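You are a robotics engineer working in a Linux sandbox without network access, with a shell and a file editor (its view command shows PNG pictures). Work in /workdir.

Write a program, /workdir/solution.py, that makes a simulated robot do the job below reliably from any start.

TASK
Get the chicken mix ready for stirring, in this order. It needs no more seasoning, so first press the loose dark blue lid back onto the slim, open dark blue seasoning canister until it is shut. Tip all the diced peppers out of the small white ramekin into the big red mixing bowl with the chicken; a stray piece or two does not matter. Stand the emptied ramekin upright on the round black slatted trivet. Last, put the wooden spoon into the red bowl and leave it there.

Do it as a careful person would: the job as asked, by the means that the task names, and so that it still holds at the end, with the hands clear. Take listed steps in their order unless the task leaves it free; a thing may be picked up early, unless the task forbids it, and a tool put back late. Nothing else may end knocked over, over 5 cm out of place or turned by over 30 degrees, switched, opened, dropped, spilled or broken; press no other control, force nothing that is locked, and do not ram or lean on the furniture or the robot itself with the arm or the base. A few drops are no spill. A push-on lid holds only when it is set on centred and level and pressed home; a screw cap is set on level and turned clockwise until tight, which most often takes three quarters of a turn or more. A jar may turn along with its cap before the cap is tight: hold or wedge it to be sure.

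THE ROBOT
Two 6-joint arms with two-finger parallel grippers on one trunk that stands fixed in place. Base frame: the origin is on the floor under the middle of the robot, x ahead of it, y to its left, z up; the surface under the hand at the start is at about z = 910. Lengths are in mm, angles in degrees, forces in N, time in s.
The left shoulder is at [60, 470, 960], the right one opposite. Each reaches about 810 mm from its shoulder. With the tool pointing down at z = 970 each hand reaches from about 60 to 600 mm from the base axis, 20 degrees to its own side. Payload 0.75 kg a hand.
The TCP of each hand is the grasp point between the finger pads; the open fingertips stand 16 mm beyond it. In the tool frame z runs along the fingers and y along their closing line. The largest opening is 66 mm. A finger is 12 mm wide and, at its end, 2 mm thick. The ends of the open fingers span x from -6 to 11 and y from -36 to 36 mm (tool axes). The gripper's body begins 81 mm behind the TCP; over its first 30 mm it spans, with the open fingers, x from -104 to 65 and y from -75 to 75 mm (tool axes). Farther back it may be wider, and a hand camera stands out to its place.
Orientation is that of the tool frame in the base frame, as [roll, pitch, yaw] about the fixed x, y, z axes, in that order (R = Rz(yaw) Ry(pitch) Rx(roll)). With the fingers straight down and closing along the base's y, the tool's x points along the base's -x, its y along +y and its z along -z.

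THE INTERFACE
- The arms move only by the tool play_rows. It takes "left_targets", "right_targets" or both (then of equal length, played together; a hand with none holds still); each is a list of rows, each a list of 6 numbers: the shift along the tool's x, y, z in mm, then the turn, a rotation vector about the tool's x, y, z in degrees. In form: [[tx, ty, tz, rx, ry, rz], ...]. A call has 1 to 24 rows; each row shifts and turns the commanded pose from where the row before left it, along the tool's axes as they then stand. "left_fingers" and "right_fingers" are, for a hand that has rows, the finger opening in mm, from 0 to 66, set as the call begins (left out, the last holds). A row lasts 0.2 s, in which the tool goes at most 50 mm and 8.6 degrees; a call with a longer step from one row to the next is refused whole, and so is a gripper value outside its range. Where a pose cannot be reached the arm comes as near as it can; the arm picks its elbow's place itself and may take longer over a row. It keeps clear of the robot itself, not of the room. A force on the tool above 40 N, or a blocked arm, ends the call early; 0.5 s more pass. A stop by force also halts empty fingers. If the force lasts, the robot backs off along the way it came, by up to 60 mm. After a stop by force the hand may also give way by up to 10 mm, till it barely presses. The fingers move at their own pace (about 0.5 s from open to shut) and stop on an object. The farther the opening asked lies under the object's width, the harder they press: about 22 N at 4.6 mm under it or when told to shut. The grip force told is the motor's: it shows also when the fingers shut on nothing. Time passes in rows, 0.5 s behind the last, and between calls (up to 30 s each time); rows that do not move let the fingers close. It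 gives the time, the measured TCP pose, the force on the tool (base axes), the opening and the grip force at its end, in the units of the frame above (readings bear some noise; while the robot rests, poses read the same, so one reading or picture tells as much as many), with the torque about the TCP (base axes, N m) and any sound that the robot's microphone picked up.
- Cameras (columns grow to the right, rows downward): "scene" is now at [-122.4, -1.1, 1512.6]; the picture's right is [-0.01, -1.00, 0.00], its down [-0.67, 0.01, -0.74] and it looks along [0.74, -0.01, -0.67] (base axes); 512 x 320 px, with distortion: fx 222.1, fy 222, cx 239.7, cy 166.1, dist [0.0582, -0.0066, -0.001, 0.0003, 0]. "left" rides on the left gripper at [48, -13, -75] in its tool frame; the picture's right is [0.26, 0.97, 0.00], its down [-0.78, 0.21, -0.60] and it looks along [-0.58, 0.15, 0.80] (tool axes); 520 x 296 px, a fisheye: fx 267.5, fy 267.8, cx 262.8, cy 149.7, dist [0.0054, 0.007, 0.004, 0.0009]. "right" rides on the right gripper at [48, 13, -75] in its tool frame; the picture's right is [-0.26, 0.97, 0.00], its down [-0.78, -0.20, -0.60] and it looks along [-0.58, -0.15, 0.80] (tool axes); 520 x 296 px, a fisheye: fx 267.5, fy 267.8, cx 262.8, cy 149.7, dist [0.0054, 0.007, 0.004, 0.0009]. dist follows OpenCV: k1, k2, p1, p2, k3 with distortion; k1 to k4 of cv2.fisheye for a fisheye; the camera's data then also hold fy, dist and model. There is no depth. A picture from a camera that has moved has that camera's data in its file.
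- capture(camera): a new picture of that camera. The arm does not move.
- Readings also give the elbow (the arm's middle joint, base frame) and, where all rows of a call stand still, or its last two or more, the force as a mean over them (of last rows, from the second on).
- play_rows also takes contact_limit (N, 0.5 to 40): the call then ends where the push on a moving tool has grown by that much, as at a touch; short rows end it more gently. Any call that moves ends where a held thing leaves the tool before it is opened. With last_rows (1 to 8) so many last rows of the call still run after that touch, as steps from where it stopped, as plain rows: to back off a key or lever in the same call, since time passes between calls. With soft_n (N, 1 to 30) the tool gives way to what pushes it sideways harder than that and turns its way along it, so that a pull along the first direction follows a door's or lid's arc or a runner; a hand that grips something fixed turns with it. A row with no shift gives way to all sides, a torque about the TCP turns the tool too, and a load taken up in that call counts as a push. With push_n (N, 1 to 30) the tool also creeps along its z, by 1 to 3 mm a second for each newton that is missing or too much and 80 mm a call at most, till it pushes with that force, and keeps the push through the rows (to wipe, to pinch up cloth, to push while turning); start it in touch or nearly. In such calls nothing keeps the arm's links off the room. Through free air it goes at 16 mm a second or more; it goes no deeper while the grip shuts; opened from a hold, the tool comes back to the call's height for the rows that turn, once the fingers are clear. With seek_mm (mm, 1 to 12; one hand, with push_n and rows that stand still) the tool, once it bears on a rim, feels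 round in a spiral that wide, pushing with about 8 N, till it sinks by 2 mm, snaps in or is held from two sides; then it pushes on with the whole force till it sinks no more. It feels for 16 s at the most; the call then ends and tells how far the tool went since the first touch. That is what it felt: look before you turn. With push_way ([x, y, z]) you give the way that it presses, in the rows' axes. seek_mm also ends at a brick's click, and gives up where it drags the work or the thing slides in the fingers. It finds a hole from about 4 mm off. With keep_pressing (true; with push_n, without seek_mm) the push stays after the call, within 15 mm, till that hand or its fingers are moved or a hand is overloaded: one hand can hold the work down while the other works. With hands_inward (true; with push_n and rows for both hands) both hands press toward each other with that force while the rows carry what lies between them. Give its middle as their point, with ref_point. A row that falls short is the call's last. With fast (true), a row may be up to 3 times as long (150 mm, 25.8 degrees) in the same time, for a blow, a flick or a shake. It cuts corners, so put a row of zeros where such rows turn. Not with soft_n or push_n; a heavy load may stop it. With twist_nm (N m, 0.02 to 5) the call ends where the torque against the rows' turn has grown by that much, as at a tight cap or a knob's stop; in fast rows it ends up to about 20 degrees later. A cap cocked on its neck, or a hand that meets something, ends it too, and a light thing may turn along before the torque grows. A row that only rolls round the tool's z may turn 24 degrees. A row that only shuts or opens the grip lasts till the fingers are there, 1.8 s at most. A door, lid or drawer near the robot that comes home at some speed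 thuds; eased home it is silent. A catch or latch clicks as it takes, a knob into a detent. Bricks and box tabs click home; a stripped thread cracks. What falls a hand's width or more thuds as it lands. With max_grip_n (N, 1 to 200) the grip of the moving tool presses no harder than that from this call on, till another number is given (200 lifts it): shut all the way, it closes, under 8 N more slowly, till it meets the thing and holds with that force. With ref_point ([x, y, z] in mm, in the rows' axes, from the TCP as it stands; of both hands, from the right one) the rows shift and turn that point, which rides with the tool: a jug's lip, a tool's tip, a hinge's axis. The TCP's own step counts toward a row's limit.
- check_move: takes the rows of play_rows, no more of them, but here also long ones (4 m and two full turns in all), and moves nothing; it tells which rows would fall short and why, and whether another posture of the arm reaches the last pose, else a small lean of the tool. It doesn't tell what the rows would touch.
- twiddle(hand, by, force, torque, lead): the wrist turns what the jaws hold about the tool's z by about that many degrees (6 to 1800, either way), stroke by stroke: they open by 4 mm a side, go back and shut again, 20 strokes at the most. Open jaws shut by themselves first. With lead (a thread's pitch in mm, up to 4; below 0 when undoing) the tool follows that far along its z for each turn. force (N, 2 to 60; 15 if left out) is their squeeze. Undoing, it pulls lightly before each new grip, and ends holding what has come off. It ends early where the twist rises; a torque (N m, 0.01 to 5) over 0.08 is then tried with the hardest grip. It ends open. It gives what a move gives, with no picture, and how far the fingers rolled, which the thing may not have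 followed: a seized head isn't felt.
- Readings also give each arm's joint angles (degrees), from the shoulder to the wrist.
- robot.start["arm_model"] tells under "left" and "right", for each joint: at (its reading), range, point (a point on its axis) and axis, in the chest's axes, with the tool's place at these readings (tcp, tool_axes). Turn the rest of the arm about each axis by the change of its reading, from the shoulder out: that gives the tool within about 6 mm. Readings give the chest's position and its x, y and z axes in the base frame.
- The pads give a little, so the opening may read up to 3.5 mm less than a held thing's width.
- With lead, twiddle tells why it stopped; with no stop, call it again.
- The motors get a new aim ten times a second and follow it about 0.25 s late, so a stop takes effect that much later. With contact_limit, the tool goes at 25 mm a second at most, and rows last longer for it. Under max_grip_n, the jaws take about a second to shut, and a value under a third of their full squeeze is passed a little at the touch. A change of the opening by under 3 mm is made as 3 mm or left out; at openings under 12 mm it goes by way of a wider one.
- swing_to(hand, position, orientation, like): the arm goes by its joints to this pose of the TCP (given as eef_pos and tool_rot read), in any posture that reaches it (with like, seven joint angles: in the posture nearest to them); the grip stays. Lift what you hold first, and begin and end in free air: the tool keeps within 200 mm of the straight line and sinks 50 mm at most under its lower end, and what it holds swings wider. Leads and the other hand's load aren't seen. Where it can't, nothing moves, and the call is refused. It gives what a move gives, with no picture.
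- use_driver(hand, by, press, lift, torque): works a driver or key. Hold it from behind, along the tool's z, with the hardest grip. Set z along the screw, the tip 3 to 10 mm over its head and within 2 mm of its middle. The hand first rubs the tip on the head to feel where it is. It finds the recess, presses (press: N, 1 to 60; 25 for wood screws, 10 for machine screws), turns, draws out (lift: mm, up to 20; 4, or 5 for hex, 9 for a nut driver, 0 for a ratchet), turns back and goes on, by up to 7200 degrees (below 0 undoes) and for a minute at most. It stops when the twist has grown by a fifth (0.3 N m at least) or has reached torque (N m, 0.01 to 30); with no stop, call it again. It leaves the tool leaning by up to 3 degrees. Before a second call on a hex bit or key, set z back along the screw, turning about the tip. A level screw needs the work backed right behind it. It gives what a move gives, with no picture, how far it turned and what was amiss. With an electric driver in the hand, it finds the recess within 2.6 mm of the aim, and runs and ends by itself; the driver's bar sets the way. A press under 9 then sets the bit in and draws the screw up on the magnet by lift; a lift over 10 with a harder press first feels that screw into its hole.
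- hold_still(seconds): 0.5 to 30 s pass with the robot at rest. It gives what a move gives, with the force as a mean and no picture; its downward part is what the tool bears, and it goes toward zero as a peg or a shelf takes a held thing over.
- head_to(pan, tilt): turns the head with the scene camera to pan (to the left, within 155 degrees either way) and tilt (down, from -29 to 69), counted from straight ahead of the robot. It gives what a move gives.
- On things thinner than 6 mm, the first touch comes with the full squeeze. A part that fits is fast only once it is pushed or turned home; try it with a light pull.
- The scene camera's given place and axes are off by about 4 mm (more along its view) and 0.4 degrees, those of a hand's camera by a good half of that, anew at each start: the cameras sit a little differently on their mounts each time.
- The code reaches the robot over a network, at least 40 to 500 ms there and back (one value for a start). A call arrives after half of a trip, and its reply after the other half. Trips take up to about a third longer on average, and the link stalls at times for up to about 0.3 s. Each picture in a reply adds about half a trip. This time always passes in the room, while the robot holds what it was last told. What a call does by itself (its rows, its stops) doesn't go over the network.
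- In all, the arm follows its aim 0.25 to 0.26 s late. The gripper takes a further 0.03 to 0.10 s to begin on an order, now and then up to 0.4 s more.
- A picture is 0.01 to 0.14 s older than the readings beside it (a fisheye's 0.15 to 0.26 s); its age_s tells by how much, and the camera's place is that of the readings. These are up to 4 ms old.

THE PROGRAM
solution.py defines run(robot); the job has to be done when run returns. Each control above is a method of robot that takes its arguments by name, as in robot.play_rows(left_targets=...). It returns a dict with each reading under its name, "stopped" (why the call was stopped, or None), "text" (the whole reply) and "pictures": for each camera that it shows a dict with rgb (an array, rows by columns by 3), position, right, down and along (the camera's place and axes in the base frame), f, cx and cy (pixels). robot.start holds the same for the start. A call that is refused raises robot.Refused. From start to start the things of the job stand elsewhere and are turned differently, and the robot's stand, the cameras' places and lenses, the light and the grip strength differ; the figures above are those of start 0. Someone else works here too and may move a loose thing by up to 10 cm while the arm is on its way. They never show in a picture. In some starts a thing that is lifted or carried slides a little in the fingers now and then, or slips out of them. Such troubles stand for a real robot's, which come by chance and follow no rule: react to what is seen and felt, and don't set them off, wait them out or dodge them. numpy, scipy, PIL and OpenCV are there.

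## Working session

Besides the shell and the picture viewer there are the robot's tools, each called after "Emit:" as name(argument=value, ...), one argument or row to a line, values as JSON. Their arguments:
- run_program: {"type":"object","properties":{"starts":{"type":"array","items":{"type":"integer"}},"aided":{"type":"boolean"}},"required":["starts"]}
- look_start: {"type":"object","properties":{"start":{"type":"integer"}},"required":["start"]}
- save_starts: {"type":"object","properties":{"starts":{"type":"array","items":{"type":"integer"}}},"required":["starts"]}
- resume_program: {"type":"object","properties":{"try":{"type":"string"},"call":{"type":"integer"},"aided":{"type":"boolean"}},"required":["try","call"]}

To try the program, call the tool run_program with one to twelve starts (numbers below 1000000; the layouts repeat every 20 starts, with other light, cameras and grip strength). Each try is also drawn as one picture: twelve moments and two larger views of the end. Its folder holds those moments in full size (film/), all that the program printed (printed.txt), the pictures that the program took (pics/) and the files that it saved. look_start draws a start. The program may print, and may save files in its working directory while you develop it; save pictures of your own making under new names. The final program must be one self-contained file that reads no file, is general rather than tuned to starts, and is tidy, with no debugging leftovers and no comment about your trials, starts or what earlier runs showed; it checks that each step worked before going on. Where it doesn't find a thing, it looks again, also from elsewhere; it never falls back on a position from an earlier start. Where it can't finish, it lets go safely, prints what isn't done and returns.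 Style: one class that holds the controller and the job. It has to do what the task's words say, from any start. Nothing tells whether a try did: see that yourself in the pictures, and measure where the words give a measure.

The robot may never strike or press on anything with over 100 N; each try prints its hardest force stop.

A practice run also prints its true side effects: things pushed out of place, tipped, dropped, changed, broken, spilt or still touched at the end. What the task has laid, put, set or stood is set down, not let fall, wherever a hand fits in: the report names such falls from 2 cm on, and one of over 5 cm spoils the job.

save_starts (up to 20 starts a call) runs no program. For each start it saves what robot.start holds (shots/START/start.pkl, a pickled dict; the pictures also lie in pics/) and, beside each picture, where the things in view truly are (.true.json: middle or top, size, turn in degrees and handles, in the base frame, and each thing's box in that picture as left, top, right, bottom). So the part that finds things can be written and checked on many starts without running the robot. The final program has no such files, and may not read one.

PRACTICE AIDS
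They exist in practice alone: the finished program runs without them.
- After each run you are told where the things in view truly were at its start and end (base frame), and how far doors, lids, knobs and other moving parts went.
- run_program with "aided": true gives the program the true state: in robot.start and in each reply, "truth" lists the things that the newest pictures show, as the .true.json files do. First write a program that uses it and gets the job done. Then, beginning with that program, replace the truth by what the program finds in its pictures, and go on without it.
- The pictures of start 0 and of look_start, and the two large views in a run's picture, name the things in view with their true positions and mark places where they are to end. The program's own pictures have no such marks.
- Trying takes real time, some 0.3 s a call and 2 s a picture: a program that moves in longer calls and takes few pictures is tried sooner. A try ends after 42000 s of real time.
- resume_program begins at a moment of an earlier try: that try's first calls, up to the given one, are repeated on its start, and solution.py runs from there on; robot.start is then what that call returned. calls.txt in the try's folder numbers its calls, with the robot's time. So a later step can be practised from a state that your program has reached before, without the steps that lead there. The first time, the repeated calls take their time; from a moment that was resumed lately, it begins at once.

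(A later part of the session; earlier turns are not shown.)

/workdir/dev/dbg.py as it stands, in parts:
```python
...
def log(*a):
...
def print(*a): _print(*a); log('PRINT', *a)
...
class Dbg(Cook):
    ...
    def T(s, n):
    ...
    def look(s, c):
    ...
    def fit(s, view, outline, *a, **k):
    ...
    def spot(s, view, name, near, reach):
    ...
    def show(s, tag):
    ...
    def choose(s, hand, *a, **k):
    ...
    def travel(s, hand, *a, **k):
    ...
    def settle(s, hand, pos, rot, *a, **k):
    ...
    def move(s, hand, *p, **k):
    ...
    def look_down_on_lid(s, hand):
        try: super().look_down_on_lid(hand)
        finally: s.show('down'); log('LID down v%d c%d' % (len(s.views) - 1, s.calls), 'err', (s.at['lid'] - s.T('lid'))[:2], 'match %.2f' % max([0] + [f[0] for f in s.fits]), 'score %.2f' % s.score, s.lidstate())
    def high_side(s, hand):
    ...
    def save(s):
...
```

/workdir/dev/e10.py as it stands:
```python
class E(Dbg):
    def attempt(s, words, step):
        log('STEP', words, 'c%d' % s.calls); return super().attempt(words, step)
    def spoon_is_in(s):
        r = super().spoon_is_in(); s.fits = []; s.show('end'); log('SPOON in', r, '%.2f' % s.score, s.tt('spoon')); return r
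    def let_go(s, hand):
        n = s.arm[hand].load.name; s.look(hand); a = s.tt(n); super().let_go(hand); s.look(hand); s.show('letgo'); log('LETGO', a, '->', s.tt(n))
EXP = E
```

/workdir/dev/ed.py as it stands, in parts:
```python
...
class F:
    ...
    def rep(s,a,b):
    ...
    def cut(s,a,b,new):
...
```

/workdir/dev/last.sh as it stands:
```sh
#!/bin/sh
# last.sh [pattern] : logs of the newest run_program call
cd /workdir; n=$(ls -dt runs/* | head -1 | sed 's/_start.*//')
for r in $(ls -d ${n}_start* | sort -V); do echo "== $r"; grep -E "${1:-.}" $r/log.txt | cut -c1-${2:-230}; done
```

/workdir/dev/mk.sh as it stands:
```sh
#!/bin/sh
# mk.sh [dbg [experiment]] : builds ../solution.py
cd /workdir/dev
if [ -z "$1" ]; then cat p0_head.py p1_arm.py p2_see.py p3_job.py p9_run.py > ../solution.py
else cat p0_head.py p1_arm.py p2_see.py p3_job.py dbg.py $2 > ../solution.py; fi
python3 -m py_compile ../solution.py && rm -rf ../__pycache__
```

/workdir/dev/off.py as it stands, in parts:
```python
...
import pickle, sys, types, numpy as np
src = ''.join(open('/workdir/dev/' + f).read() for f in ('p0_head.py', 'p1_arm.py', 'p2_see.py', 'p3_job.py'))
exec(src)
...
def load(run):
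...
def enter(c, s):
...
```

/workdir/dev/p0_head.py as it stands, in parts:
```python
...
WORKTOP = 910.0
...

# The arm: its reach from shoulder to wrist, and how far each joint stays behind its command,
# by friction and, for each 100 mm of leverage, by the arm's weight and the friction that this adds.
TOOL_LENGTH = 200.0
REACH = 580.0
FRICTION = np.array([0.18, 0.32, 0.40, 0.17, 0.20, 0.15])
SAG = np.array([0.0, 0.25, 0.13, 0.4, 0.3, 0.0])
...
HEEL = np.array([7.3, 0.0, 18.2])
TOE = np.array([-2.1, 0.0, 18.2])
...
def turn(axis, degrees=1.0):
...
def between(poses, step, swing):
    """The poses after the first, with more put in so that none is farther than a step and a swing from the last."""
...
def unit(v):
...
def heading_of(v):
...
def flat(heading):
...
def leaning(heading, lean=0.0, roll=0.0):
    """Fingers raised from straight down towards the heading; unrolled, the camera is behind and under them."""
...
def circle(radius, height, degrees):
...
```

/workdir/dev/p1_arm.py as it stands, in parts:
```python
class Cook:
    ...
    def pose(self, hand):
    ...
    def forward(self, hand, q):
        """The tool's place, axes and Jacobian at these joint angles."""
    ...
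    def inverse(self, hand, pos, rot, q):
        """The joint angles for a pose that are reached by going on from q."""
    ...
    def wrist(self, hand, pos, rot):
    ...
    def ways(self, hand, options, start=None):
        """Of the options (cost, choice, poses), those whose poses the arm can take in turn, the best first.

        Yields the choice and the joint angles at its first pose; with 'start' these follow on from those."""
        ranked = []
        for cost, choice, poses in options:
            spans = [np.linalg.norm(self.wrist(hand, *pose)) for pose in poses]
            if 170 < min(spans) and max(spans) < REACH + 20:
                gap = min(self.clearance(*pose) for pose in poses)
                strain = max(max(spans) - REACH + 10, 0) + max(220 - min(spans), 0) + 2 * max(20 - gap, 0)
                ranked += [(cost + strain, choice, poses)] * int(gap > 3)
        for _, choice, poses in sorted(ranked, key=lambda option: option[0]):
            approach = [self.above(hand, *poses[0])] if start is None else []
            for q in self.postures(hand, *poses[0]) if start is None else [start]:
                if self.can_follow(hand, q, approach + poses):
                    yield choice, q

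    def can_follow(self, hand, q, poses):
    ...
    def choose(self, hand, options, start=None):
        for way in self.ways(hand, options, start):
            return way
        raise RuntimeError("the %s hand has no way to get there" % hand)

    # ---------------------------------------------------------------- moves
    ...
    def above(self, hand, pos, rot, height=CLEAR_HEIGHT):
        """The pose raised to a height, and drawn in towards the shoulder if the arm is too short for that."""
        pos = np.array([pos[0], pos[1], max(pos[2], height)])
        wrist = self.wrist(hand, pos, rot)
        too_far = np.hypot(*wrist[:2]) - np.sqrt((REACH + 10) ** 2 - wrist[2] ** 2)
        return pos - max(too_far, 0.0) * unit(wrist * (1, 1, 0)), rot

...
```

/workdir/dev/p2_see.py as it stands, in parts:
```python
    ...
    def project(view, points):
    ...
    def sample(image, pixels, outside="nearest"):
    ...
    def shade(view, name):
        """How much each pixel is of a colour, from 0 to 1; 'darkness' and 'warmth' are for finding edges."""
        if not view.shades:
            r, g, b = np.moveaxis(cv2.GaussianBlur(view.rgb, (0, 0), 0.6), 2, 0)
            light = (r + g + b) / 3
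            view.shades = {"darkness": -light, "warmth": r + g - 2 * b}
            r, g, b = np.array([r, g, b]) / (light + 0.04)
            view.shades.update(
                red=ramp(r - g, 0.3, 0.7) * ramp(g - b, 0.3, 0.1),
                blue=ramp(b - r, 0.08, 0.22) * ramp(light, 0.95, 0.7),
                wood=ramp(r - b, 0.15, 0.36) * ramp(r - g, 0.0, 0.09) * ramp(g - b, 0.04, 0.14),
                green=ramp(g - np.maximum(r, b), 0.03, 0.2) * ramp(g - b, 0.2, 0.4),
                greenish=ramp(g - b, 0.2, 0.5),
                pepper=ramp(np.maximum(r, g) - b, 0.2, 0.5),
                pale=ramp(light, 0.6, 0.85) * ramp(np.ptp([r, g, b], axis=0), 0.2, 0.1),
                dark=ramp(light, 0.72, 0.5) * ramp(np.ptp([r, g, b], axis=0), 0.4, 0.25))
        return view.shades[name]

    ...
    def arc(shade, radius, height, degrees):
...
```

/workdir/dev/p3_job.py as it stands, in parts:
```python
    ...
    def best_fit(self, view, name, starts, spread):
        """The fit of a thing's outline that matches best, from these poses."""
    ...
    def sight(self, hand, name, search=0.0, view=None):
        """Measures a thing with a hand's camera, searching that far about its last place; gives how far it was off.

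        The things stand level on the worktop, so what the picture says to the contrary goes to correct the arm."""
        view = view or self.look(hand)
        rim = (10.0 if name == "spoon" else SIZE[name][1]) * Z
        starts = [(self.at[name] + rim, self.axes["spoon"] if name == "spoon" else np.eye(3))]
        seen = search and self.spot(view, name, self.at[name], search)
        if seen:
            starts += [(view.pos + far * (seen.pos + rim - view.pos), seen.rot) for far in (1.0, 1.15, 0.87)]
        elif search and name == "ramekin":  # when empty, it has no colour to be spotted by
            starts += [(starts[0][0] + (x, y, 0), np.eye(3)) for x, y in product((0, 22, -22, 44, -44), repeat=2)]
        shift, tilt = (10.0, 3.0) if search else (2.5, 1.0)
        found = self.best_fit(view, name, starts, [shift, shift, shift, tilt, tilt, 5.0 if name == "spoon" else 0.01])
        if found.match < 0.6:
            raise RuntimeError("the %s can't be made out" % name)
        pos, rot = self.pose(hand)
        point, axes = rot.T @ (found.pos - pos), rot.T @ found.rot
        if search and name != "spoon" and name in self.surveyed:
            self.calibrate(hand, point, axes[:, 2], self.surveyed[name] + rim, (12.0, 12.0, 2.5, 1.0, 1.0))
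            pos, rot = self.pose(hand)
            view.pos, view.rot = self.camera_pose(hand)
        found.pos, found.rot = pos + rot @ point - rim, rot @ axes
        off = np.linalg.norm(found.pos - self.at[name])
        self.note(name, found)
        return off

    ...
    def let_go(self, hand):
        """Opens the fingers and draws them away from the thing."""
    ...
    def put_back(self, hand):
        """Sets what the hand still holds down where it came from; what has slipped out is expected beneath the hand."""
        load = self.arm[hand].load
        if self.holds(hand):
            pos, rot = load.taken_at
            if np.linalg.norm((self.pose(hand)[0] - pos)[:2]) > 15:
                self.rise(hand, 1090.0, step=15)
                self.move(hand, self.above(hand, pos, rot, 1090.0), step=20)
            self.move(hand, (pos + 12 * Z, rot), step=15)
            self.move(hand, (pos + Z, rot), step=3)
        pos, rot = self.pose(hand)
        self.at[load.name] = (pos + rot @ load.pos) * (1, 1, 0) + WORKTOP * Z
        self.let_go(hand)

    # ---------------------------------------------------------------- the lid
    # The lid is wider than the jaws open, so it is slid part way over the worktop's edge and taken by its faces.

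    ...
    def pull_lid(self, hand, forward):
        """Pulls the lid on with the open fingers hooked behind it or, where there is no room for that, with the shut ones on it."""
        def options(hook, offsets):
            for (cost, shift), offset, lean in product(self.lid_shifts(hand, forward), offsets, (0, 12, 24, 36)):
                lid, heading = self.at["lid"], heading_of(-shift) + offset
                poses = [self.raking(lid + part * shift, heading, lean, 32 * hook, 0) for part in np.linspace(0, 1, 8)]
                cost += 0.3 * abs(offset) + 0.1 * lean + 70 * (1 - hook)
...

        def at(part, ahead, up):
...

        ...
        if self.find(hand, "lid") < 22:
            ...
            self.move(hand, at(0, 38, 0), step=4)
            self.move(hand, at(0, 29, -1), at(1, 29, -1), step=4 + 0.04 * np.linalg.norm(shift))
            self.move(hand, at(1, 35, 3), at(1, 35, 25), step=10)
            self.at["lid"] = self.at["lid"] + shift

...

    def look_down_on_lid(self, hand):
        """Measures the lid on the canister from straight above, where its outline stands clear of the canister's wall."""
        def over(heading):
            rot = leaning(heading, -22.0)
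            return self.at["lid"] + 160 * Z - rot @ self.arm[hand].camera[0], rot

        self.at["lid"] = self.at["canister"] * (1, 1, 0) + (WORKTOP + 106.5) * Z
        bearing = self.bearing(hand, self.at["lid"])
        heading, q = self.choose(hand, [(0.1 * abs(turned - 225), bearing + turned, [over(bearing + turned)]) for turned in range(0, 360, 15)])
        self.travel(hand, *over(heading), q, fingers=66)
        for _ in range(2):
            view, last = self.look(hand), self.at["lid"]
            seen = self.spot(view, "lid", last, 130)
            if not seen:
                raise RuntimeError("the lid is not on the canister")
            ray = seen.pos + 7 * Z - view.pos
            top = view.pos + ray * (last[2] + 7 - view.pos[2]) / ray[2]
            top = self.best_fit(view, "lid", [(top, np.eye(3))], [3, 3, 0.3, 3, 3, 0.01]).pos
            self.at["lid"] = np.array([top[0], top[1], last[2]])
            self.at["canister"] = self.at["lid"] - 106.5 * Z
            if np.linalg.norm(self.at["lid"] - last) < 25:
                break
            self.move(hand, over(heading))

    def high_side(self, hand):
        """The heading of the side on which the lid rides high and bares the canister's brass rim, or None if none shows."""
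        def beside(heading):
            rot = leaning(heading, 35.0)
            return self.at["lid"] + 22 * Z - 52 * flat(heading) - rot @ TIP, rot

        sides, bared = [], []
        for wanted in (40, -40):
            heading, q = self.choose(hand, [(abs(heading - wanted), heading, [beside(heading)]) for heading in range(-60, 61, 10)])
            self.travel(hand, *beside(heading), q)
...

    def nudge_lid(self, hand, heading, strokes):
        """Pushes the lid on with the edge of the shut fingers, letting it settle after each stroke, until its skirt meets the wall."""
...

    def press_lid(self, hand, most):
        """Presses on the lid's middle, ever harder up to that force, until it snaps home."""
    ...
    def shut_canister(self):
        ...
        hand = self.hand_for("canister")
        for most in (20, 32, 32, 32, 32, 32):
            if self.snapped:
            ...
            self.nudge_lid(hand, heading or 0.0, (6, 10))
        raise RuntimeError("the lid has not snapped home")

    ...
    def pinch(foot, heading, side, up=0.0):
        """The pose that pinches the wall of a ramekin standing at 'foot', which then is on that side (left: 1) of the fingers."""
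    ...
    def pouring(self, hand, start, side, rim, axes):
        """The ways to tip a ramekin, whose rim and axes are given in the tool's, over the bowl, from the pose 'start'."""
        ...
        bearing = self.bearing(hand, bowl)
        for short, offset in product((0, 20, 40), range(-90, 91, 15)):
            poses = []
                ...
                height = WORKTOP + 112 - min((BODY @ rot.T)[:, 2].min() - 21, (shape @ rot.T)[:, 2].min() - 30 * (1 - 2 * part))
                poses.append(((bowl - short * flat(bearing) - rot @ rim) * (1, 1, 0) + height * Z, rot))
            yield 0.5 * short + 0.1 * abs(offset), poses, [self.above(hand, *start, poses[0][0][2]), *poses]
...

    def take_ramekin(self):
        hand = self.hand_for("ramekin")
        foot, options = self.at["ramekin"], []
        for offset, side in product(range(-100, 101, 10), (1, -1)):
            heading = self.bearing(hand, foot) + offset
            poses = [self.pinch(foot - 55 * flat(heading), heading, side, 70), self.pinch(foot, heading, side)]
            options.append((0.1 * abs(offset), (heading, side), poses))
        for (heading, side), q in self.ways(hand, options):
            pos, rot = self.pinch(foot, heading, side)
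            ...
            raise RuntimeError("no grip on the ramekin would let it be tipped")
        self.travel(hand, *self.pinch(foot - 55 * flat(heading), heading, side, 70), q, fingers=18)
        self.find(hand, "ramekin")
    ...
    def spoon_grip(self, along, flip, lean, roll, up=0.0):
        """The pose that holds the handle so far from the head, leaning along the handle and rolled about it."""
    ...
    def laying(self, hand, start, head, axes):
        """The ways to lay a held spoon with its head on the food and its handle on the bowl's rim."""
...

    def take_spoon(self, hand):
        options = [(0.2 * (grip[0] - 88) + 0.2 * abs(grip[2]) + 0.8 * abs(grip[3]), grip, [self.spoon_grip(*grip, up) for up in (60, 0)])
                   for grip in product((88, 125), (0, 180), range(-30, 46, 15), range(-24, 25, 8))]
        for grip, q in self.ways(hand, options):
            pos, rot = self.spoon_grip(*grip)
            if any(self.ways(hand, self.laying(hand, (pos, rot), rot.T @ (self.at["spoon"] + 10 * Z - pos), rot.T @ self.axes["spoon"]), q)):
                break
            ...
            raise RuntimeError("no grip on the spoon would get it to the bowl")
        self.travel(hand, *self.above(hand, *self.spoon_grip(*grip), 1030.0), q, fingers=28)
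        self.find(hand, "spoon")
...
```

```bash
cd /workdir/dev; python3 - <<'EOF'
from ed import *
F('p0_head.py').rep('''# The arm: its reach from shoulder to wrist, and how far each joint stays behind its command,
# by friction and, for each 100 mm of leverage, by the arm's weight and the friction that this adds.
TOOL_LENGTH = 200.0
REACH = 580.0
''','''# The arm: its easy reach from shoulder to wrist, beyond which the joints' friction reads as a large force;
# and how far each joint stays behind its command, by friction and, for each 100 mm of leverage,
# by the arm's weight and the friction that this adds.
TOOL_LENGTH = 200.0
REACH = 545.0
''').save()
F('p1_arm.py').rep('''        Yields the choice and the joint angles at its first pose; with 'start' these follow on from those."""''',
'''        Yields the whole cost, the choice and the joint angles at its first pose; with 'start' these follow on from those."""''').rep(
'''max(spans) < REACH + 20:''','''max(spans) < REACH + 50:''').rep(
'''strain = max(max(spans) - REACH + 10, 0) + max(220''','''strain = max(max(spans) - REACH + 15, 0) ** 2 / 30 + max(220''').rep(
'''        for _, choice, poses in sorted(ranked''','''        for cost, choice, poses in sorted(ranked''').rep(
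'''                    yield choice, q
''','''                    yield cost, choice, q
''').rep('''        for way in self.ways(hand, options, start):
            return way
        raise RuntimeError("the %s hand has no way to get there" % hand)
''','''        for _, choice, q in self.ways(hand, options, start):
            return choice, q
        raise RuntimeError("the %s hand has no way to get there" % hand)

    def choose_grip(self, hand, options, uses):
        """Like choose, counting in the best of the ways on from each grip, which uses(grip) gives."""
        least, best = np.inf, None
        for cost, grip, q in self.ways(hand, options):
            if cost > least - 15:
                break
            cost += next(self.ways(hand, uses(grip), q), (np.inf,))[0]
            if cost < least:
                least, best = cost, (grip, q)
        if not best:
            raise RuntimeError("the %s hand has no grip that would serve" % hand)
        return best
''').rep('''np.sqrt((REACH + 10) ** 2 - wrist[2] ** 2)''','''np.sqrt(REACH ** 2 - wrist[2] ** 2)''').save()
F('p2_see.py').rep('''view.shades = {"darkness": -light, "warmth": r + g - 2 * b}''','''view.shades = {"darkness": -light, "warmth": r + g - 2 * b, "coolness": 2 * b - r - g}''').rep(
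"""from 0 to 1; 'darkness' and 'warmth' are for finding edges.""","""from 0 to 1; 'darkness', 'warmth' and 'coolness' are for finding edges.""").save()
f=F('p3_job.py')
f.rep('''        if found.match < 0.6:
            raise''','''        if found.match < (0.6 if search else 0.35):
            raise''')
f.rep('''            self.move(hand, at(0, 29, -1), at(1, 29, -1), step=4 + 0.04 * np.linalg.norm(shift))
            self.move(hand, at(1, 35, 3), at(1, 35, 25), step=10)
''','''            for part in np.linspace(0, 1, 2 + int(np.linalg.norm(shift) / 45)):
                up = self.pose(hand)[0][2] - at(part, 29, 0)[0][2]
                self.move(hand, at(part, 29, max(up - (2 if hook else 5), -1)), step=4 + 0.04 * np.linalg.norm(shift))
            self.move(hand, at(1, 35, up + 3), at(1, 35, 28), step=10)
''')
f.rep('''        self.let_go(hand)
        self.look_down_on_lid(hand)
        self.nudge_lid(hand, heading, (12, 18, 21))
''','''        self.let_go(hand)
''')
f.cut('''    def look_down_on_lid(self, hand):''','''    def high_side(self, hand):''','''    def look_down_on_lid(self, hand):
        """Measures the lid on the canister from straight above; gives the shift that would centre it, if the rim shows beside it."""
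        def over(heading):
            rot = leaning(heading, -22.0)
            return self.at["lid"] + 160 * Z - rot @ self.arm[hand].camera[0], rot

        self.at["lid"] = self.at["canister"] * (1, 1, 0) + (WORKTOP + 106.5) * Z
        bearing, around = self.bearing(hand, self.at["lid"]), np.arange(0, 360, 3.0)
        heading, q = self.choose(hand, [(0.1 * abs(turned - 225), bearing + turned, [over(bearing + turned)]) for turned in range(0, 360, 15)])
        self.travel(hand, *over(heading), q, fingers=66)
        for _ in range(3):
            view, last = self.look(hand), self.at["lid"]
            seen = self.spot(view, "lid", last, 130)
            if not seen:
                raise RuntimeError("the lid is not on the canister")
            ray = seen.pos + 7 * Z - view.pos
            self.at["lid"] = view.pos + ray * (last[2] + 7 - view.pos[2]) / ray[2] - 7 * Z
            if np.linalg.norm(self.at["lid"] - last) < 25:
                break
            self.move(hand, over(heading))
        top = self.fit(view, lambda eye: [self.arc("coolness", 34.7, -2.0, around)], self.at["lid"] + 7 * Z, np.eye(3), [4, 4, 8, 2, 2, 0.01])
        if top.match < 0.3:
            raise RuntimeError("the lid is not on the canister")
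        self.at["lid"], self.at["canister"] = top.pos - 7 * Z, top.pos - 113.5 * Z
        shifts = np.array([*product(np.arange(-24, 24.1, 0.75), np.arange(-24, 24.1, 0.75), (0,))])
        rims = shifts[:, None] + circle(31.8, -5.5, around)
        brass = (self.sample(self.shade(view, "wood"), self.project(view, top.pos + rims)) * (np.hypot(*rims.T[:2]).T > 34.7)).sum(1)
        if brass.max() < 4:
            return None
        shift = shifts[brass > 0.9 * brass.max()].mean(0)
        return shift + 2 * unit(shift)  # its raised side, being nearer, makes the lid seem that much farther on

''')
f.cut('''    def nudge_lid(self''','''    def press_lid(self''','''    def nudge_lid(self, hand, shift):
        """Pushes the lid on by that shift with the edge of the shut fingers; much more would rock the canister and unseat the lid."""
        def at(ahead, up):
            corner, flare = (HEEL, 12.0) if roll else (TOE, 20.0)
            rot, overhang = leaning(heading_of(shift), lean, roll), 11 * np.tan(np.radians(max(flare - lean, 0)))
            return self.at["lid"] + up * Z + (ahead - 34.3 - overhang) * unit(shift) - rot @ corner, rot

        stroke, options = np.linalg.norm(shift) + 1.5, []
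        for lean, roll in product(range(-15, 36, 10), (0, 180)):
            options.append((0.4 * abs(lean - (15 if roll else 25)) + 10 * (not roll), (lean, roll), [at(10, 30), at(-10, -9), at(stroke, -6)]))
        (lean, roll), q = self.choose(hand, options)
        self.travel(hand, *at(10, 30), q, fingers=66)
        tilted = turn(np.cross(unit(shift), Z), min(3 + 0.6 * stroke, 10.5))
        top = self.best_fit(self.look(hand), "lid", [(self.at["lid"] + 7 * Z, tilted)], [5, 5, 3, 2, 2, 0.01])
        if top.match < 0.45:
            raise RuntimeError("the lid can't be made out")
        self.at["lid"] = top.pos - 9 * Z
        self.move(hand, at(-11, 28), fingers=0, rest=3)
        self.settle(hand, *at(-9, -8), 1.0, 2, step=8)
        self.move(hand, at(stroke, -6), step=2)
        self.move(hand, at(stroke - 14, -7), step=2)
        self.at["canister"] = self.at["lid"] + shift - 106.5 * Z

''')
f.cut('''        for most in (20, 32, 32, 32, 32, 32):''','''        raise RuntimeError("the lid has not snapped home")''','''        presses = 0
        for _ in range(10):
            if self.snapped:
                return
            shift = self.look_down_on_lid(hand)
            if shift is None:
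                heading = self.high_side(hand)
                if heading is None and presses % 3 < 2:
                    self.press_lid(hand, 32 if presses else 20)
                    presses += 1
                    continue
                presses += heading is None
                shift = 4 * flat(heading or 0.0)
            self.nudge_lid(hand, shift)
''')
f.rep('''        for short, offset in product((0, 20, 40), range(-90, 91, 15)):''','''        for short, offset in product((0, 20, 40, 60), range(-90, 91, 15)):''')
f.rep('''((bowl - short * flat(bearing) - rot @ rim)''','''((bowl - short * (1.5 - part) * flat(bearing) - rot @ rim)''')
f.cut('''        for (heading, side), q in self.ways(hand, options):''','''        self.travel(hand, *self.pinch(foot - 55''','''        (heading, side), q = self.choose_grip(hand, options, uses)
''')
f.rep('''    def take_ramekin(self):
''','''    def take_ramekin(self):
        def uses(grip):
            pos, rot = self.pinch(foot, *grip)
            return self.pouring(hand, (pos, rot), grip[1], rot.T @ (foot + 58 * Z - pos), rot.T)

''')
f.cut('''        for grip, q in self.ways(hand, options):''','''        self.travel(hand, *self.above(hand, *self.spoon_grip(*grip), 1030.0)''','''        grip, q = self.choose_grip(hand, options, uses)
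''')
f.rep('''    def take_spoon(self, hand):
''','''    def take_spoon(self, hand):
        def uses(grip):
            pos, rot = self.spoon_grip(*grip)
            return self.laying(hand, (pos, rot), rot.T @ (self.at["spoon"] + 10 * Z - pos), rot.T @ self.axes["spoon"])

''')
f.save()
F('dbg.py').rep('''        try: super().look_down_on_lid(hand)
        finally: s.show('down'); log('LID down v%d c%d' % (len(s.views) - 1, s.calls), 'err', (s.at['lid'] - s.T('lid'))[:2],''','''        r = None
        try: r = super().look_down_on_lid(hand); return r
        finally: s.show('down'); log('LID down v%d c%d' % (len(s.views) - 1, s.calls), 'shift', r if r is None else r[:2], 'err', (s.at['lid'] - s.T('lid')),''').rep('''    def high_side(''','''    def nudge_lid(s, hand, shift):
        try: super().nudge_lid(hand, shift)
        finally: s.show('nudge'); log('LID nudge v%d' % (len(s.views) - 1), 'err', s.at['lid'] - s.T('lid'), 'match %.2f' % max([0] + [f[0] for f in s.fits]))
    def choose_grip(s, hand, *a):
        import time; t = time.time(); g, q = super().choose_grip(hand, *a); log(' grip choice', np.round(g), q.round(), '%.1fs' % (time.time() - t)); return g, q
    def high_side(''').save()
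EOF
cat > t_plan.py <<'EOF'
exec(open('off.py').read())
import time
c,V=load('056_start22'); enter(c,V[0])
base=dict(canister=(400,-280),lid=(340,-380),ramekin=(360,190),bowl=(400,-50),trivet=(340,360),spoon=(537,-453))
def walk(hand,q,poses):
    m=180
    for p in between([c.forward(hand,q)[:2],*poses],40,10): q=c.inverse(hand,*p,q); m=min(m,q[2])
    return q,round(m)
for d in ((0,0),(0,100),(0,50),(0,-50),(100,100),(50,0),(50,-50)):
    c.at={k:np.array([v[0]+d[0],v[1]+d[1],910.]) for k,v in base.items()}; c.axes["spoon"]=turn(Z,-89); c.edge=220+d[0]
    t=time.time(); hand='left'; foot=c.at['ramekin']; options=[]; c.arm[hand].load=None
    for offset, side in product(range(-100, 101, 10), (1, -1)):
        heading = c.bearing(hand, foot) + offset
        options.append((0.1 * abs(offset), (heading, side), [c.pinch(foot-55*flat(heading), heading, side, 70), c.pinch(foot, heading, side)]))
    def uses(g):
        pos, rot = c.pinch(foot, *g); return c.pouring(hand, (pos, rot), g[1], rot.T @ (foot + 58 * Z - pos), rot.T)
    try:
        g,q=c.choose_grip(hand,options,uses); pos,rot=c.pinch(foot,*g); q=c.inverse(hand,pos,rot,q)
        cost,poses,_=next(c.ways(hand,uses(g),q)); rim=rot.T @ (foot + 58 * Z - pos)
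        q2,m=walk(hand,q,[c.above(hand,pos,rot,1100),*poses])
        print(d,'pour off',round(g[0]-c.bearing(hand,foot)),g[1],q.round(),'cost %.0f'%cost,'min q3',m,'short %.0f'%np.hypot(*(poses[3][0]+poses[3][1]@rim-c.at['bowl'])[:2]),q2.round(),'%.1fs'%(time.time()-t))
    except RuntimeError as e: print(d,e)
    t=time.time(); hand='right'
    options = [(0.2 * (grip[0] - 88) + 0.2 * abs(grip[2]) + 0.8 * abs(grip[3]), grip, [c.spoon_grip(*grip, up) for up in (60, 0)])
                   for grip in product((88, 125), (0, 180), range(-30, 46, 15), range(-24, 25, 8))]
    def uses(g):
        pos, rot = c.spoon_grip(*g); return c.laying(hand, (pos, rot), rot.T @ (c.at["spoon"] + 10 * Z - pos), rot.T @ c.axes["spoon"])
    try:
        g,q=c.choose_grip(hand,options,uses); pos,rot=c.spoon_grip(*g); q,m0=walk(hand,q,[(pos,rot)])
        cost,w,_=next(c.ways(hand,uses(g),q)); sp=w[1]@rot.T@c.axes['spoon']; q2,m=walk(hand,q,[c.above(hand,pos,rot,1080),c.above(hand,*w,1090),w])
        print('    spoon',g,q.round(),'q3',m0,m,'cost %.0f'%cost,'lay',(w[0]-c.at['bowl']).round(),'yaw %.0f roll %.0f'%(heading_of(sp[:,0]),np.degrees(np.arcsin(sp[2,1]/.94))),q2.round(),'drawn',(c.above(hand,*w,1090)[0]-w[0]).round(),'%.1fs'%(time.time()-t))
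    except RuntimeError as e: print('    ',e)
EOF
python3 t_plan.py
```

```text
(0, 0) pour off -20 1 [  41.  -10.  133. -131.  -20.  -62.] cost 13 min q3 66 short 20 [ 44.  22.  91. -45. -41.  41.] 0.5s
    spoon (88, 0, -15, 0) [ 6. 27. 78. 16. 74. 91.] q3 75 63 cost 8 lay [ 0. 58. 99.] yaw -90 roll -0 [ 47.  29.  65.  26.  62. 129.] drawn [-26. -28.  81.] 0.5s
(0, 100) pour off 0 1 [  44.  -20.  142.  -35.   16. -137.] cost 2 min q3 74 short 0 [  52.    4.  117. -155.   42.  159.] 0.1s
    spoon (88, 180, -30, 0) [ 12.  30.  77.  31.  70. -89.] q3 74 61 cost 27 lay [-14.  62. 101.] yaw -105 roll -0 [ 57.  35.  61.  23.  38. -31.] drawn [-22. -34.  79.] 2.3s
(0, 50) pour off -10 -1 [ 21. -11. 134.  52.  23. 111.] cost 12 min q3 70 short 20 [  53.    9.  111.  155.   40. -158.] 0.1s
    spoon (88, 180, -30, 0) [  6.  28.  80.  32.  72. -95.] q3 76 63 cost 8 lay [ -0.  60. 101.] yaw -90 roll -0 [ 48.  32.  66.  43.  49. -61.] drawn [-19. -21.  79.] 0.6s
(0, -50) pour off -20 1 [  46.   -4.  126. -133.  -21.  -61.] cost 32 min q3 68 short 60 [ 47.  26.  85. -46. -38.  43.] 2.9s
    spoon (88, 0, 0, 0) [ 6. 27. 77.  0. 76. 95.] q3 74 61 cost 13 lay [ 30.  52. 101.] yaw -120 roll -0 [ 47.  28.  61.   5.  71. 166.] drawn [-35. -38.  79.] 0.3s
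(100, 100) pour off -20 1 [  23.   -5.  128. -132.  -20.  -61.] cost 12 min q3 71 short 20 [ 31.  20.  95. -44. -42.  40.] 0.5s
    spoon (88, 180, -30, 24) [  11.   36.   70.   34.   51. -102.] q3 66 44 cost 179 lay [ 61. -42. 101.] yaw -165 roll -30 [ 50.  45.  44. -29.  48.  46.] drawn [-47. -55.  79.] 2.2s
(50, 0) pour off 20 -1 [ 40.  -3. 126. 133. -21.  61.] cost 25 min q3 65 short 40 [ 65.  25.  86.  46. -39. -42.] 3.2s
    spoon (88, 180, -15, 16) [  6.  26.  81.  16.  57. -94.] q3 77 63 cost 8 lay [ -3.  62. 102.] yaw -90 roll 0 [ 48.  30.  65.  14.  49. -47.] drawn [-24. -26.  78.] 0.8s
(50, -50) pour off 20 -1 [ 45.   2. 119. 135. -21.  58.] cost 52 min q3 59 short 60 [ 67.  31.  77.  49. -36. -46.] 2.0s
    spoon (88, 0, 0, 16) [ 6. 26. 81. -2. 58. 96.] q3 77 63 cost 8 lay [ -3.  60. 101.] yaw -90 roll -0 [ 48.  28.  63.   1.  63. 140.] drawn [-30. -33.  79.] 0.3s
```

```bash
cd /workdir/dev; ./mk.sh dbg e10.py
```

```text
(no output)
```

Emit:
run_program(
  starts=[14],
  aided=true,
)

```text
start 14: the program ran to its end; ended at 224 s after 176 calls; force stops 0; side effects: none; picture: runs/059_start14/film.png
truly, at the start (base frame, mm): seasoning canister middle [400.0, -330.0, 965.0], turned -90.0 degrees; ramekin middle [360.0, 140.0, 939.0], turned -90.0 degrees; mixing bowl middle [400.0, -100.0, 966.0], turned -90.0 degrees; trivet middle [340.0, 310.0, 919.0], turned -90.0 degrees; wooden spoon middle [537.0, -395.0, 922.0], turned -89.0 degrees; canister lid middle [340.0, -430.0, 914.0], turned -90.0 degrees; spoon rest middle [537.0, -385.0, 917.0], turned -89.0 degrees; top worktop unit drawer middle [458.0, 320.0, 780.0], slid to 0.0 (shut 0.0, open 475.0)
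truly, at the end (base frame, mm): seasoning canister middle [401.0, -330.0, 965.0], turned -90.0 degrees; ramekin middle [337.0, 312.0, 957.0], turned -98.0 degrees; mixing bowl middle [400.0, -100.0, 966.0], turned -90.0 degrees; trivet middle [340.0, 310.0, 919.0], turned -90.0 degrees; wooden spoon middle [411.0, -15.0, 1012.0], turned -91.0 degrees; canister lid middle [401.0, -330.0, 1018.0], turned -83.0 degrees; spoon rest middle [529.0, -385.0, 917.0], turned -90.0 degrees; top worktop unit drawer middle [458.0, 320.0, 780.0], slid to 0.0 (shut 0.0, open 475.0)
truly, parts that move: top worktop unit drawer slides from 0 (shut) to 475 (open) mm: 0 at the start, 0 to 0 on the way, 0 at the end; right pan cupboard door turns from 0 (shut) to 108 (open) degrees: 0 at the start, 0 to 0 on the way, 0 at the end; left pan cupboard door turns from 0 (shut) to 108 (open) degrees: 0 at the start, 0 to 0 on the way, 0 at the end; second worktop unit drawer slides from 0 (shut) to 475 (open) mm: 0 at the start, 0 to 0 on the way, 0 at the end
done
```

```bash
cd /workdir; dev/last.sh 'LID|STOP|PRINT|LETGO|SPOON|miss|inside|Error|choice|peppers' 170
```

```text
== runs/059_start14
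 inside 122.7 true 120.0 [ 342.7 -425.5  910. ] score 0.93 match 1.00
   move miss [ 2.1 -0.3  4.3]
   move miss [ 1.9 -5.5  2.4]
   move miss [ 1.  -3.4  1.9]
   move miss [ 4.2 -4.5  2.1]
   move miss [ 3.4 -2.8  2.2]
   move miss [ 3.1 -4.4  2. ]
 inside 42.6 true 41.0 [ 262.6 -237.3  910. ] score 0.76 match 1.00
   move miss [0.6 1.  6.1]
 inside 13.9 true 13.0 [ 233.9 -230.1  910. ] score 0.61 match 1.00
LETGO lid [386.0, -328.0, 1023.0] tilt 2 yaw -86.0 -> lid [386.0, -328.0, 1022.0] tilt 11 yaw -86.0
LID down v17 c61 shift [14.1 -1. ] err [-3.4  2.8  1.1] match 0.66 score 1.00 lid-can -14,2,57 t11 high 352 can 400,-330
LID nudge v18 err [-19.7   5.6   0.4] match 0.97
LID down v19 c73 shift None err [-2.8  3.8  0. ] match 0.86 score 0.88 lid-can 0,0,55 t0 high 180 can 401,-330
LID high None
   move miss [ 0.3 -0.5  4.8]
STEP tip the peppers into the bowl c90
 grip choice [-67.   1.] [  41.  -20.  128. -147.  -35.  -47.] 3.1s
   move miss [ 1.3 -0.9  3.8]
   move miss [-1.1  0.7 -6.7]
   move miss [ 1.2 -0.8 -8.6]
   move miss [-0.9  0.6 -8.8]
   move miss [ 0.6 -0.4 -8.1]
 peppers 0.000
 peppers 0.000
   move miss [ 0.5 -1.8 -8.2]
   move miss [ 0.8 -1.   5.4]
LETGO ramekin [336.0, 312.0, 958.0] tilt 1 yaw -98.0 -> ramekin [337.0, 312.0, 957.0] tilt 0 yaw -98.0
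SPOON in False 0.00 spoon [537.0, -395.0, 922.0] tilt 0 yaw -89.0
 grip choice [ 88   0 -15   0] [ 0. 26. 68. 15. 86. 89.] 0.3s
   move miss [1.4 2.  4.3]
LETGO spoon [408.0, -11.0, 1012.0] tilt 26 yaw -92.0 -> spoon [411.0, -15.0, 1012.0] tilt 41 yaw -91.0
SPOON in True 0.69 spoon [411.0, -15.0, 1012.0] tilt 40 yaw -91.0
PRINT done
```

Emit:
run_program(
  starts=[20,22,26,17,15,10,12,18],
  aided=true,
)

```text
start 20: the program ran to its end; ended at 307 s after 204 calls; force stops 0; side effects: none; picture: runs/060_start20/film.png
truly, at the start (base frame, mm): seasoning canister middle [400.0, -280.0, 965.0], turned -90.0 degrees; ramekin middle [360.0, 190.0, 939.0], turned -90.0 degrees; mixing bowl middle [400.0, -50.0, 966.0], turned -90.0 degrees; trivet middle [340.0, 360.0, 919.0], turned -90.0 degrees; wooden spoon middle [537.0, -345.0, 922.0], turned -89.0 degrees; canister lid middle [340.0, -380.0, 914.0], turned -90.0 degrees; spoon rest middle [537.0, -335.0, 917.0], turned -89.0 degrees; top worktop unit drawer middle [458.0, 370.0, 780.0], slid to 0.0 (shut 0.0, open 475.0)
truly, at the end (base frame, mm): seasoning canister middle [399.0, -281.0, 965.0], turned -90.0 degrees; ramekin middle [339.0, 367.0, 957.0], turned -96.0 degrees; mixing bowl middle [400.0, -50.0, 966.0], turned -91.0 degrees; trivet middle [340.0, 360.0, 919.0], turned -90.0 degrees; wooden spoon middle [402.0, 36.0, 1012.0], turned -90.0 degrees; canister lid middle [399.0, -281.0, 1018.0], turned -69.0 degrees; spoon rest middle [538.0, -335.0, 917.0], turned -89.0 degrees; top worktop unit drawer middle [458.0, 370.0, 780.0], slid to 0.0 (shut 0.0, open 475.0)
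truly, parts that move: top worktop unit drawer slides from 0 (shut) to 475 (open) mm: 0 at the start, 0 to 0 on the way, 0 at the end; right pan cupboard door turns from 0 (shut) to 108 (open) degrees: 0 at the start, 0 to 0 on the way, 0 at the end; left pan cupboard door turns from 0 (shut) to 108 (open) degrees: 0 at the start, 0 to 0 on the way, 0 at the end; second worktop unit drawer slides from 0 (shut) to 475 (open) mm: 0 at the start, 0 to 0 on the way, 0 at the end
done

start 22: the program ran to its end; ended at 274 s after 175 calls; force stops 0; side effects: none; picture: runs/060_start22/film.png
truly, at the start (base frame, mm): seasoning canister middle [400.0, -180.0, 965.0], turned -90.0 degrees; ramekin middle [360.0, 290.0, 939.0], turned -90.0 degrees; mixing bowl middle [400.0, 50.0, 966.0], turned -90.0 degrees; trivet middle [340.0, 460.0, 919.0], turned -90.0 degrees; wooden spoon middle [537.0, -245.0, 922.0], turned -89.0 degrees; canister lid middle [340.0, -280.0, 914.0], turned -90.0 degrees; chip bowl middle [580.0, -650.0, 953.0], turned -90.0 degrees; top worktop unit drawer middle [458.0, 470.0, 780.0], slid to 0.0 (shut 0.0, open 475.0); spoon rest middle [537.0, -235.0, 917.0], turned -89.0 degrees
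truly, at the end (base frame, mm): seasoning canister middle [401.0, -180.0, 965.0], turned -90.0 degrees; ramekin middle [345.0, 458.0, 957.0], turned -68.0 degrees; mixing bowl middle [400.0, 50.0, 966.0], turned -90.0 degrees; trivet middle [340.0, 460.0, 919.0], turned -90.0 degrees; wooden spoon middle [414.0, 132.0, 1012.0], turned -103.0 degrees; canister lid middle [401.0, -180.0, 1018.0], turned -80.0 degrees; chip bowl middle [580.0, -650.0, 953.0], turned -90.0 degrees; spoon rest middle [530.0, -234.0, 917.0], turned -91.0 degrees; top worktop unit drawer middle [458.0, 470.0, 780.0], slid to 0.0 (shut 0.0, open 475.0)
truly, parts that move: top worktop unit drawer slides from 0 (shut) to 475 (open) mm: 0 at the start, 0 to 0 on the way, 0 at the end; right pan cupboard door turns from 0 (shut) to 108 (open) degrees: 0 at the start, 0 to 0 on the way, 0 at the end; second worktop unit drawer slides from 0 (shut) to 475 (open) mm: 0 at the start, 0 to 0 on the way, 0 at the end
done

start 26: the simulator could not run this start; take another

start 17: the simulator could not run this start; take another

start 15: the program ran to its end; ended at 310 s after 211 calls; force stops 1, the hardest at 40 N; side effects: none; picture: runs/060_start15/film.png
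truly, at the start (base frame, mm): seasoning canister middle [500.0, -180.0, 965.0], turned -90.0 degrees; ramekin middle [460.0, 290.0, 939.0], turned -90.0 degrees; mixing bowl middle [500.0, 50.0, 966.0], turned -90.0 degrees; trivet middle [440.0, 460.0, 919.0], turned -90.0 degrees; wooden spoon middle [637.0, -245.0, 922.0], turned -89.0 degrees; canister lid middle [440.0, -280.0, 914.0], turned -90.0 degrees
truly, at the end (base frame, mm): seasoning canister middle [501.0, -180.0, 965.0], turned -90.0 degrees; ramekin middle [444.0, 467.0, 957.0], turned -75.0 degrees; mixing bowl middle [500.0, 50.0, 966.0], turned -90.0 degrees; trivet middle [440.0, 460.0, 919.0], turned -90.0 degrees; wooden spoon middle [579.0, 47.0, 1011.0], turned -147.0 degrees; canister lid middle [501.0, -180.0, 1018.0], turned -72.0 degrees
truly, parts that move: right pan cupboard door turns from 0 (shut) to 108 (open) degrees: 0 at the start, 0 to 0 on the way, 0 at the end; top worktop unit drawer slides from 0 (shut) to 475 (open) mm: 0 at the start, 0 to 0 on the way, 0 at the end; second worktop unit drawer slides from 0 (shut) to 475 (open) mm: 0 at the start, 0 to 0 on the way, 0 at the end
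could not shut the canister: stopped in row 5 (right hand): the force on the tool passed its limit at 40 N (the readings are from after the stop); the commanded pose is now the measured one
done

start 10: the program ran to its end; ended at 241 s after 175 calls; force stops 0; side effects: none; picture: runs/060_start10/film.png
truly, at the start (base frame, mm): seasoning canister middle [400.0, -280.0, 965.0], turned -90.0 degrees; ramekin middle [360.0, 190.0, 939.0], turned -90.0 degrees; mixing bowl middle [400.0, -50.0, 966.0], turned -90.0 degrees; trivet middle [340.0, 360.0, 919.0], turned -90.0 degrees; wooden spoon middle [537.0, -345.0, 922.0], turned -89.0 degrees; canister lid middle [340.0, -380.0, 914.0], turned -90.0 degrees; spoon rest middle [537.0, -335.0, 917.0], turned -89.0 degrees; top worktop unit drawer middle [458.0, 370.0, 780.0], slid to 0.0 (shut 0.0, open 475.0)
truly, at the end (base frame, mm): seasoning canister middle [402.0, -280.0, 965.0], turned -90.0 degrees; ramekin middle [345.0, 362.0, 957.0], turned -95.0 degrees; mixing bowl middle [400.0, -50.0, 966.0], turned -90.0 degrees; trivet middle [340.0, 360.0, 919.0], turned -90.0 degrees; wooden spoon middle [394.0, 35.0, 1013.0], turned -88.0 degrees; canister lid middle [402.0, -280.0, 1018.0], turned -76.0 degrees; spoon rest middle [544.0, -335.0, 917.0], turned -89.0 degrees; top worktop unit drawer middle [458.0, 370.0, 780.0], slid to 0.0 (shut 0.0, open 475.0)
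truly, parts that move: top worktop unit drawer slides from 0 (shut) to 475 (open) mm: 0 at the start, 0 to 0 on the way, 0 at the end; right pan cupboard door turns from 0 (shut) to 108 (open) degrees: 0 at the start, 0 to 0 on the way, 0 at the end; left pan cupboard door turns from 0 (shut) to 108 (open) degrees: 0 at the start, 0 to 0 on the way, 0 at the end; second worktop unit drawer slides from 0 (shut) to 475 (open) mm: 0 at the start, 0 to 0 on the way, 0 at the end
done

start 12: the program ran to its end; ended at 285 s after 182 calls; force stops 0; side effects: none; picture: runs/060_start12/film.png
truly, at the start (base frame, mm): seasoning canister middle [400.0, -280.0, 965.0], turned -90.0 degrees; ramekin middle [360.0, 190.0, 939.0], turned -90.0 degrees; mixing bowl middle [400.0, -50.0, 966.0], turned -90.0 degrees; trivet middle [340.0, 360.0, 919.0], turned -90.0 degrees; wooden spoon middle [537.0, -345.0, 922.0], turned -89.0 degrees; canister lid middle [340.0, -380.0, 914.0], turned -90.0 degrees; spoon rest middle [537.0, -335.0, 917.0], turned -89.0 degrees; top worktop unit drawer middle [458.0, 370.0, 780.0], slid to 0.0 (shut 0.0, open 475.0)
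truly, at the end (base frame, mm): seasoning canister middle [402.0, -280.0, 965.0], turned -90.0 degrees; ramekin middle [355.0, 356.0, 957.0], turned -98.0 degrees; mixing bowl middle [400.0, -50.0, 966.0], turned -90.0 degrees; trivet middle [340.0, 360.0, 919.0], turned -90.0 degrees; wooden spoon middle [398.0, 32.0, 1011.0], turned -89.0 degrees; canister lid middle [402.0, -280.0, 1018.0], turned -83.0 degrees; spoon rest middle [538.0, -335.0, 917.0], turned -89.0 degrees; top worktop unit drawer middle [458.0, 370.0, 780.0], slid to 0.0 (shut 0.0, open 475.0)
truly, parts that move: top worktop unit drawer slides from 0 (shut) to 475 (open) mm: 0 at the start, 0 to 0 on the way, 0 at the end; right pan cupboard door turns from 0 (shut) to 108 (open) degrees: 0 at the start, 0 to 0 on the way, 0 at the end; left pan cupboard door turns from 0 (shut) to 108 (open) degrees: 0 at the start, 0 to 0 on the way, 0 at the end; second worktop unit drawer slides from 0 (shut) to 475 (open) mm: 0 at the start, 0 to 0 on the way, 0 at the end
done

start 18: the simulator could not run this start; take another
```

```bash
cd /workdir; dev/last.sh 'LID|STOP|PRINT|Error' 150 | sed 's/ score [0-9.]*//; s/match //'
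```

```text
== runs/060_start10
LID down v16 c58 shift [ 9.9 -1.4] err [ 4.4 -3.6 -3.4] 0.93 lid-can -10,1,57 t9 high 354 can 400,-280
LID nudge v17 err [-7.8 -2.8 -3.4] 0.98
LID down v18 c71 shift None err [ 3.6 -4.2 -2.5] 1.00 lid-can 0,0,55 t0 high 180 can 402,-280
LID high None
PRINT done
== runs/060_start12
LID down v16 c61 shift [10.7 -0.3] err [ 1.5 -7.4 -3.2] 0.77 lid-can -11,1,57 t10 high 355 can 400,-280
LID nudge v17 err [-12.4  -5.2  -0.6] 0.99
LID down v18 c73 shift None err [ 0.7 -6.8 -2.5] 1.00 lid-can 0,0,55 t0 high 180 can 402,-280
LID high None
PRINT done
== runs/060_start15
LID down v17 c58 shift [14.1 -0.8] err [  8.9 -11.2  -2.6] 0.84 lid-can -15,0,56 t10 high 0 can 500,-180
LID nudge v18 err [-2.9 -9.2 -3.5] 0.93
LID down v19 c72 shift None err [  9.2 -11.   -2.4] 0.94 lid-can -6,-1,57 t8 high 9 can 501,-180
LID high None
   STOP 89 play_rows stopped in row 5 (right hand): the force on the tool passed its limit at 40 N (the reading
PRINT could not shut the canister: stopped in row 5 (right hand): the force on the tool passed its limit at 40 N (the readings are from after the stop
LID down v24 c97 shift [10.   1.2] err [  8.8 -11.4  -3.5] 0.74 lid-can -11,-2,57 t9 high 10 can 501,-180
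LID nudge v25 err [ -3.1 -12.6  -1.3] 0.96
LID down v26 c111 shift None err [  9.  -11.8  -2. ] 1.00 lid-can 0,0,55 t0 high 180 can 501,-180
LID high None
PRINT done
== runs/060_start17
LID down v16 c61 shift [ 9.2 -1.3] err [1.1 2.8 2.5] 0.78 lid-can -9,1,57 t9 high 354 can 450,-330
LID nudge v17 err [-8.3  2.8 -0. ] 1.00
LID down v18 c73 shift None err [0.7 3.1 3.2] 0.99 lid-can 0,0,55 t0 high 180 can 449,-330
LID high None
== runs/060_start18
LID down v16 c60 shift [11.7 -2.3] err [ 3.  -3.6 -1. ] 0.83 lid-can -12,2,57 t10 high 351 can 400,-280
LID nudge v17 err [-9.  -0.7 -2.7] 0.94
LID down v18 c74 shift None err [ 3.  -3.8  0.1] 1.00 lid-can 0,0,55 t0 high 180 can 400,-280
LID high None
== runs/060_start20
LID down v16 c60 shift [15.5 -2.2] err [ 0.9 -6.8 -2. ] 0.85 lid-can -15,2,56 t11 high 352 can 400,-280
LID nudge v17 err [-13.7   1.8  -2.5] 0.96
LID down v18 c73 shift None err [ 0.8 -6.4 -2.6] 1.00 lid-can 1,-5,57 t7 high 101 can 399,-281
LID high 85.0
LID nudge v21 err [  1.5 -13.2  -1.6] 1.00
LID down v22 c95 shift None err [ 1.2 -7.2 -1.5] 0.99 lid-can 0,1,55 t0 high 270 can 399,-281
LID high None
PRINT done
== runs/060_start22
LID down v16 c55 shift [11.5  2.1] err [ 2.4 -1.8 -2.4] 0.76 lid-can -11,-2,57 t9 high 10 can 400,-180
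LID nudge v17 err [-10.3  -3.6   0.3] 1.00
LID down v18 c69 shift None err [ 2.5 -1.6 -2.1] 1.00 lid-can 0,0,55 t0 high 180 can 401,-180
LID high None
PRINT done
== runs/060_start26
LID down v16 c60 shift [ 9.  -1.3] err [ 3.2  5.1 -1.2] 0.77 lid-can -9,2,57 t9 high 347 can 402,-280
LID nudge v17 err [-5.9  6.8 -3.2] 1.00
LID down v18 c74 shift None err [ 2.4  6.3 -0.8] 0.81 lid-can 0,0,55 t0 high 180 can 402,-280
LID high None
```

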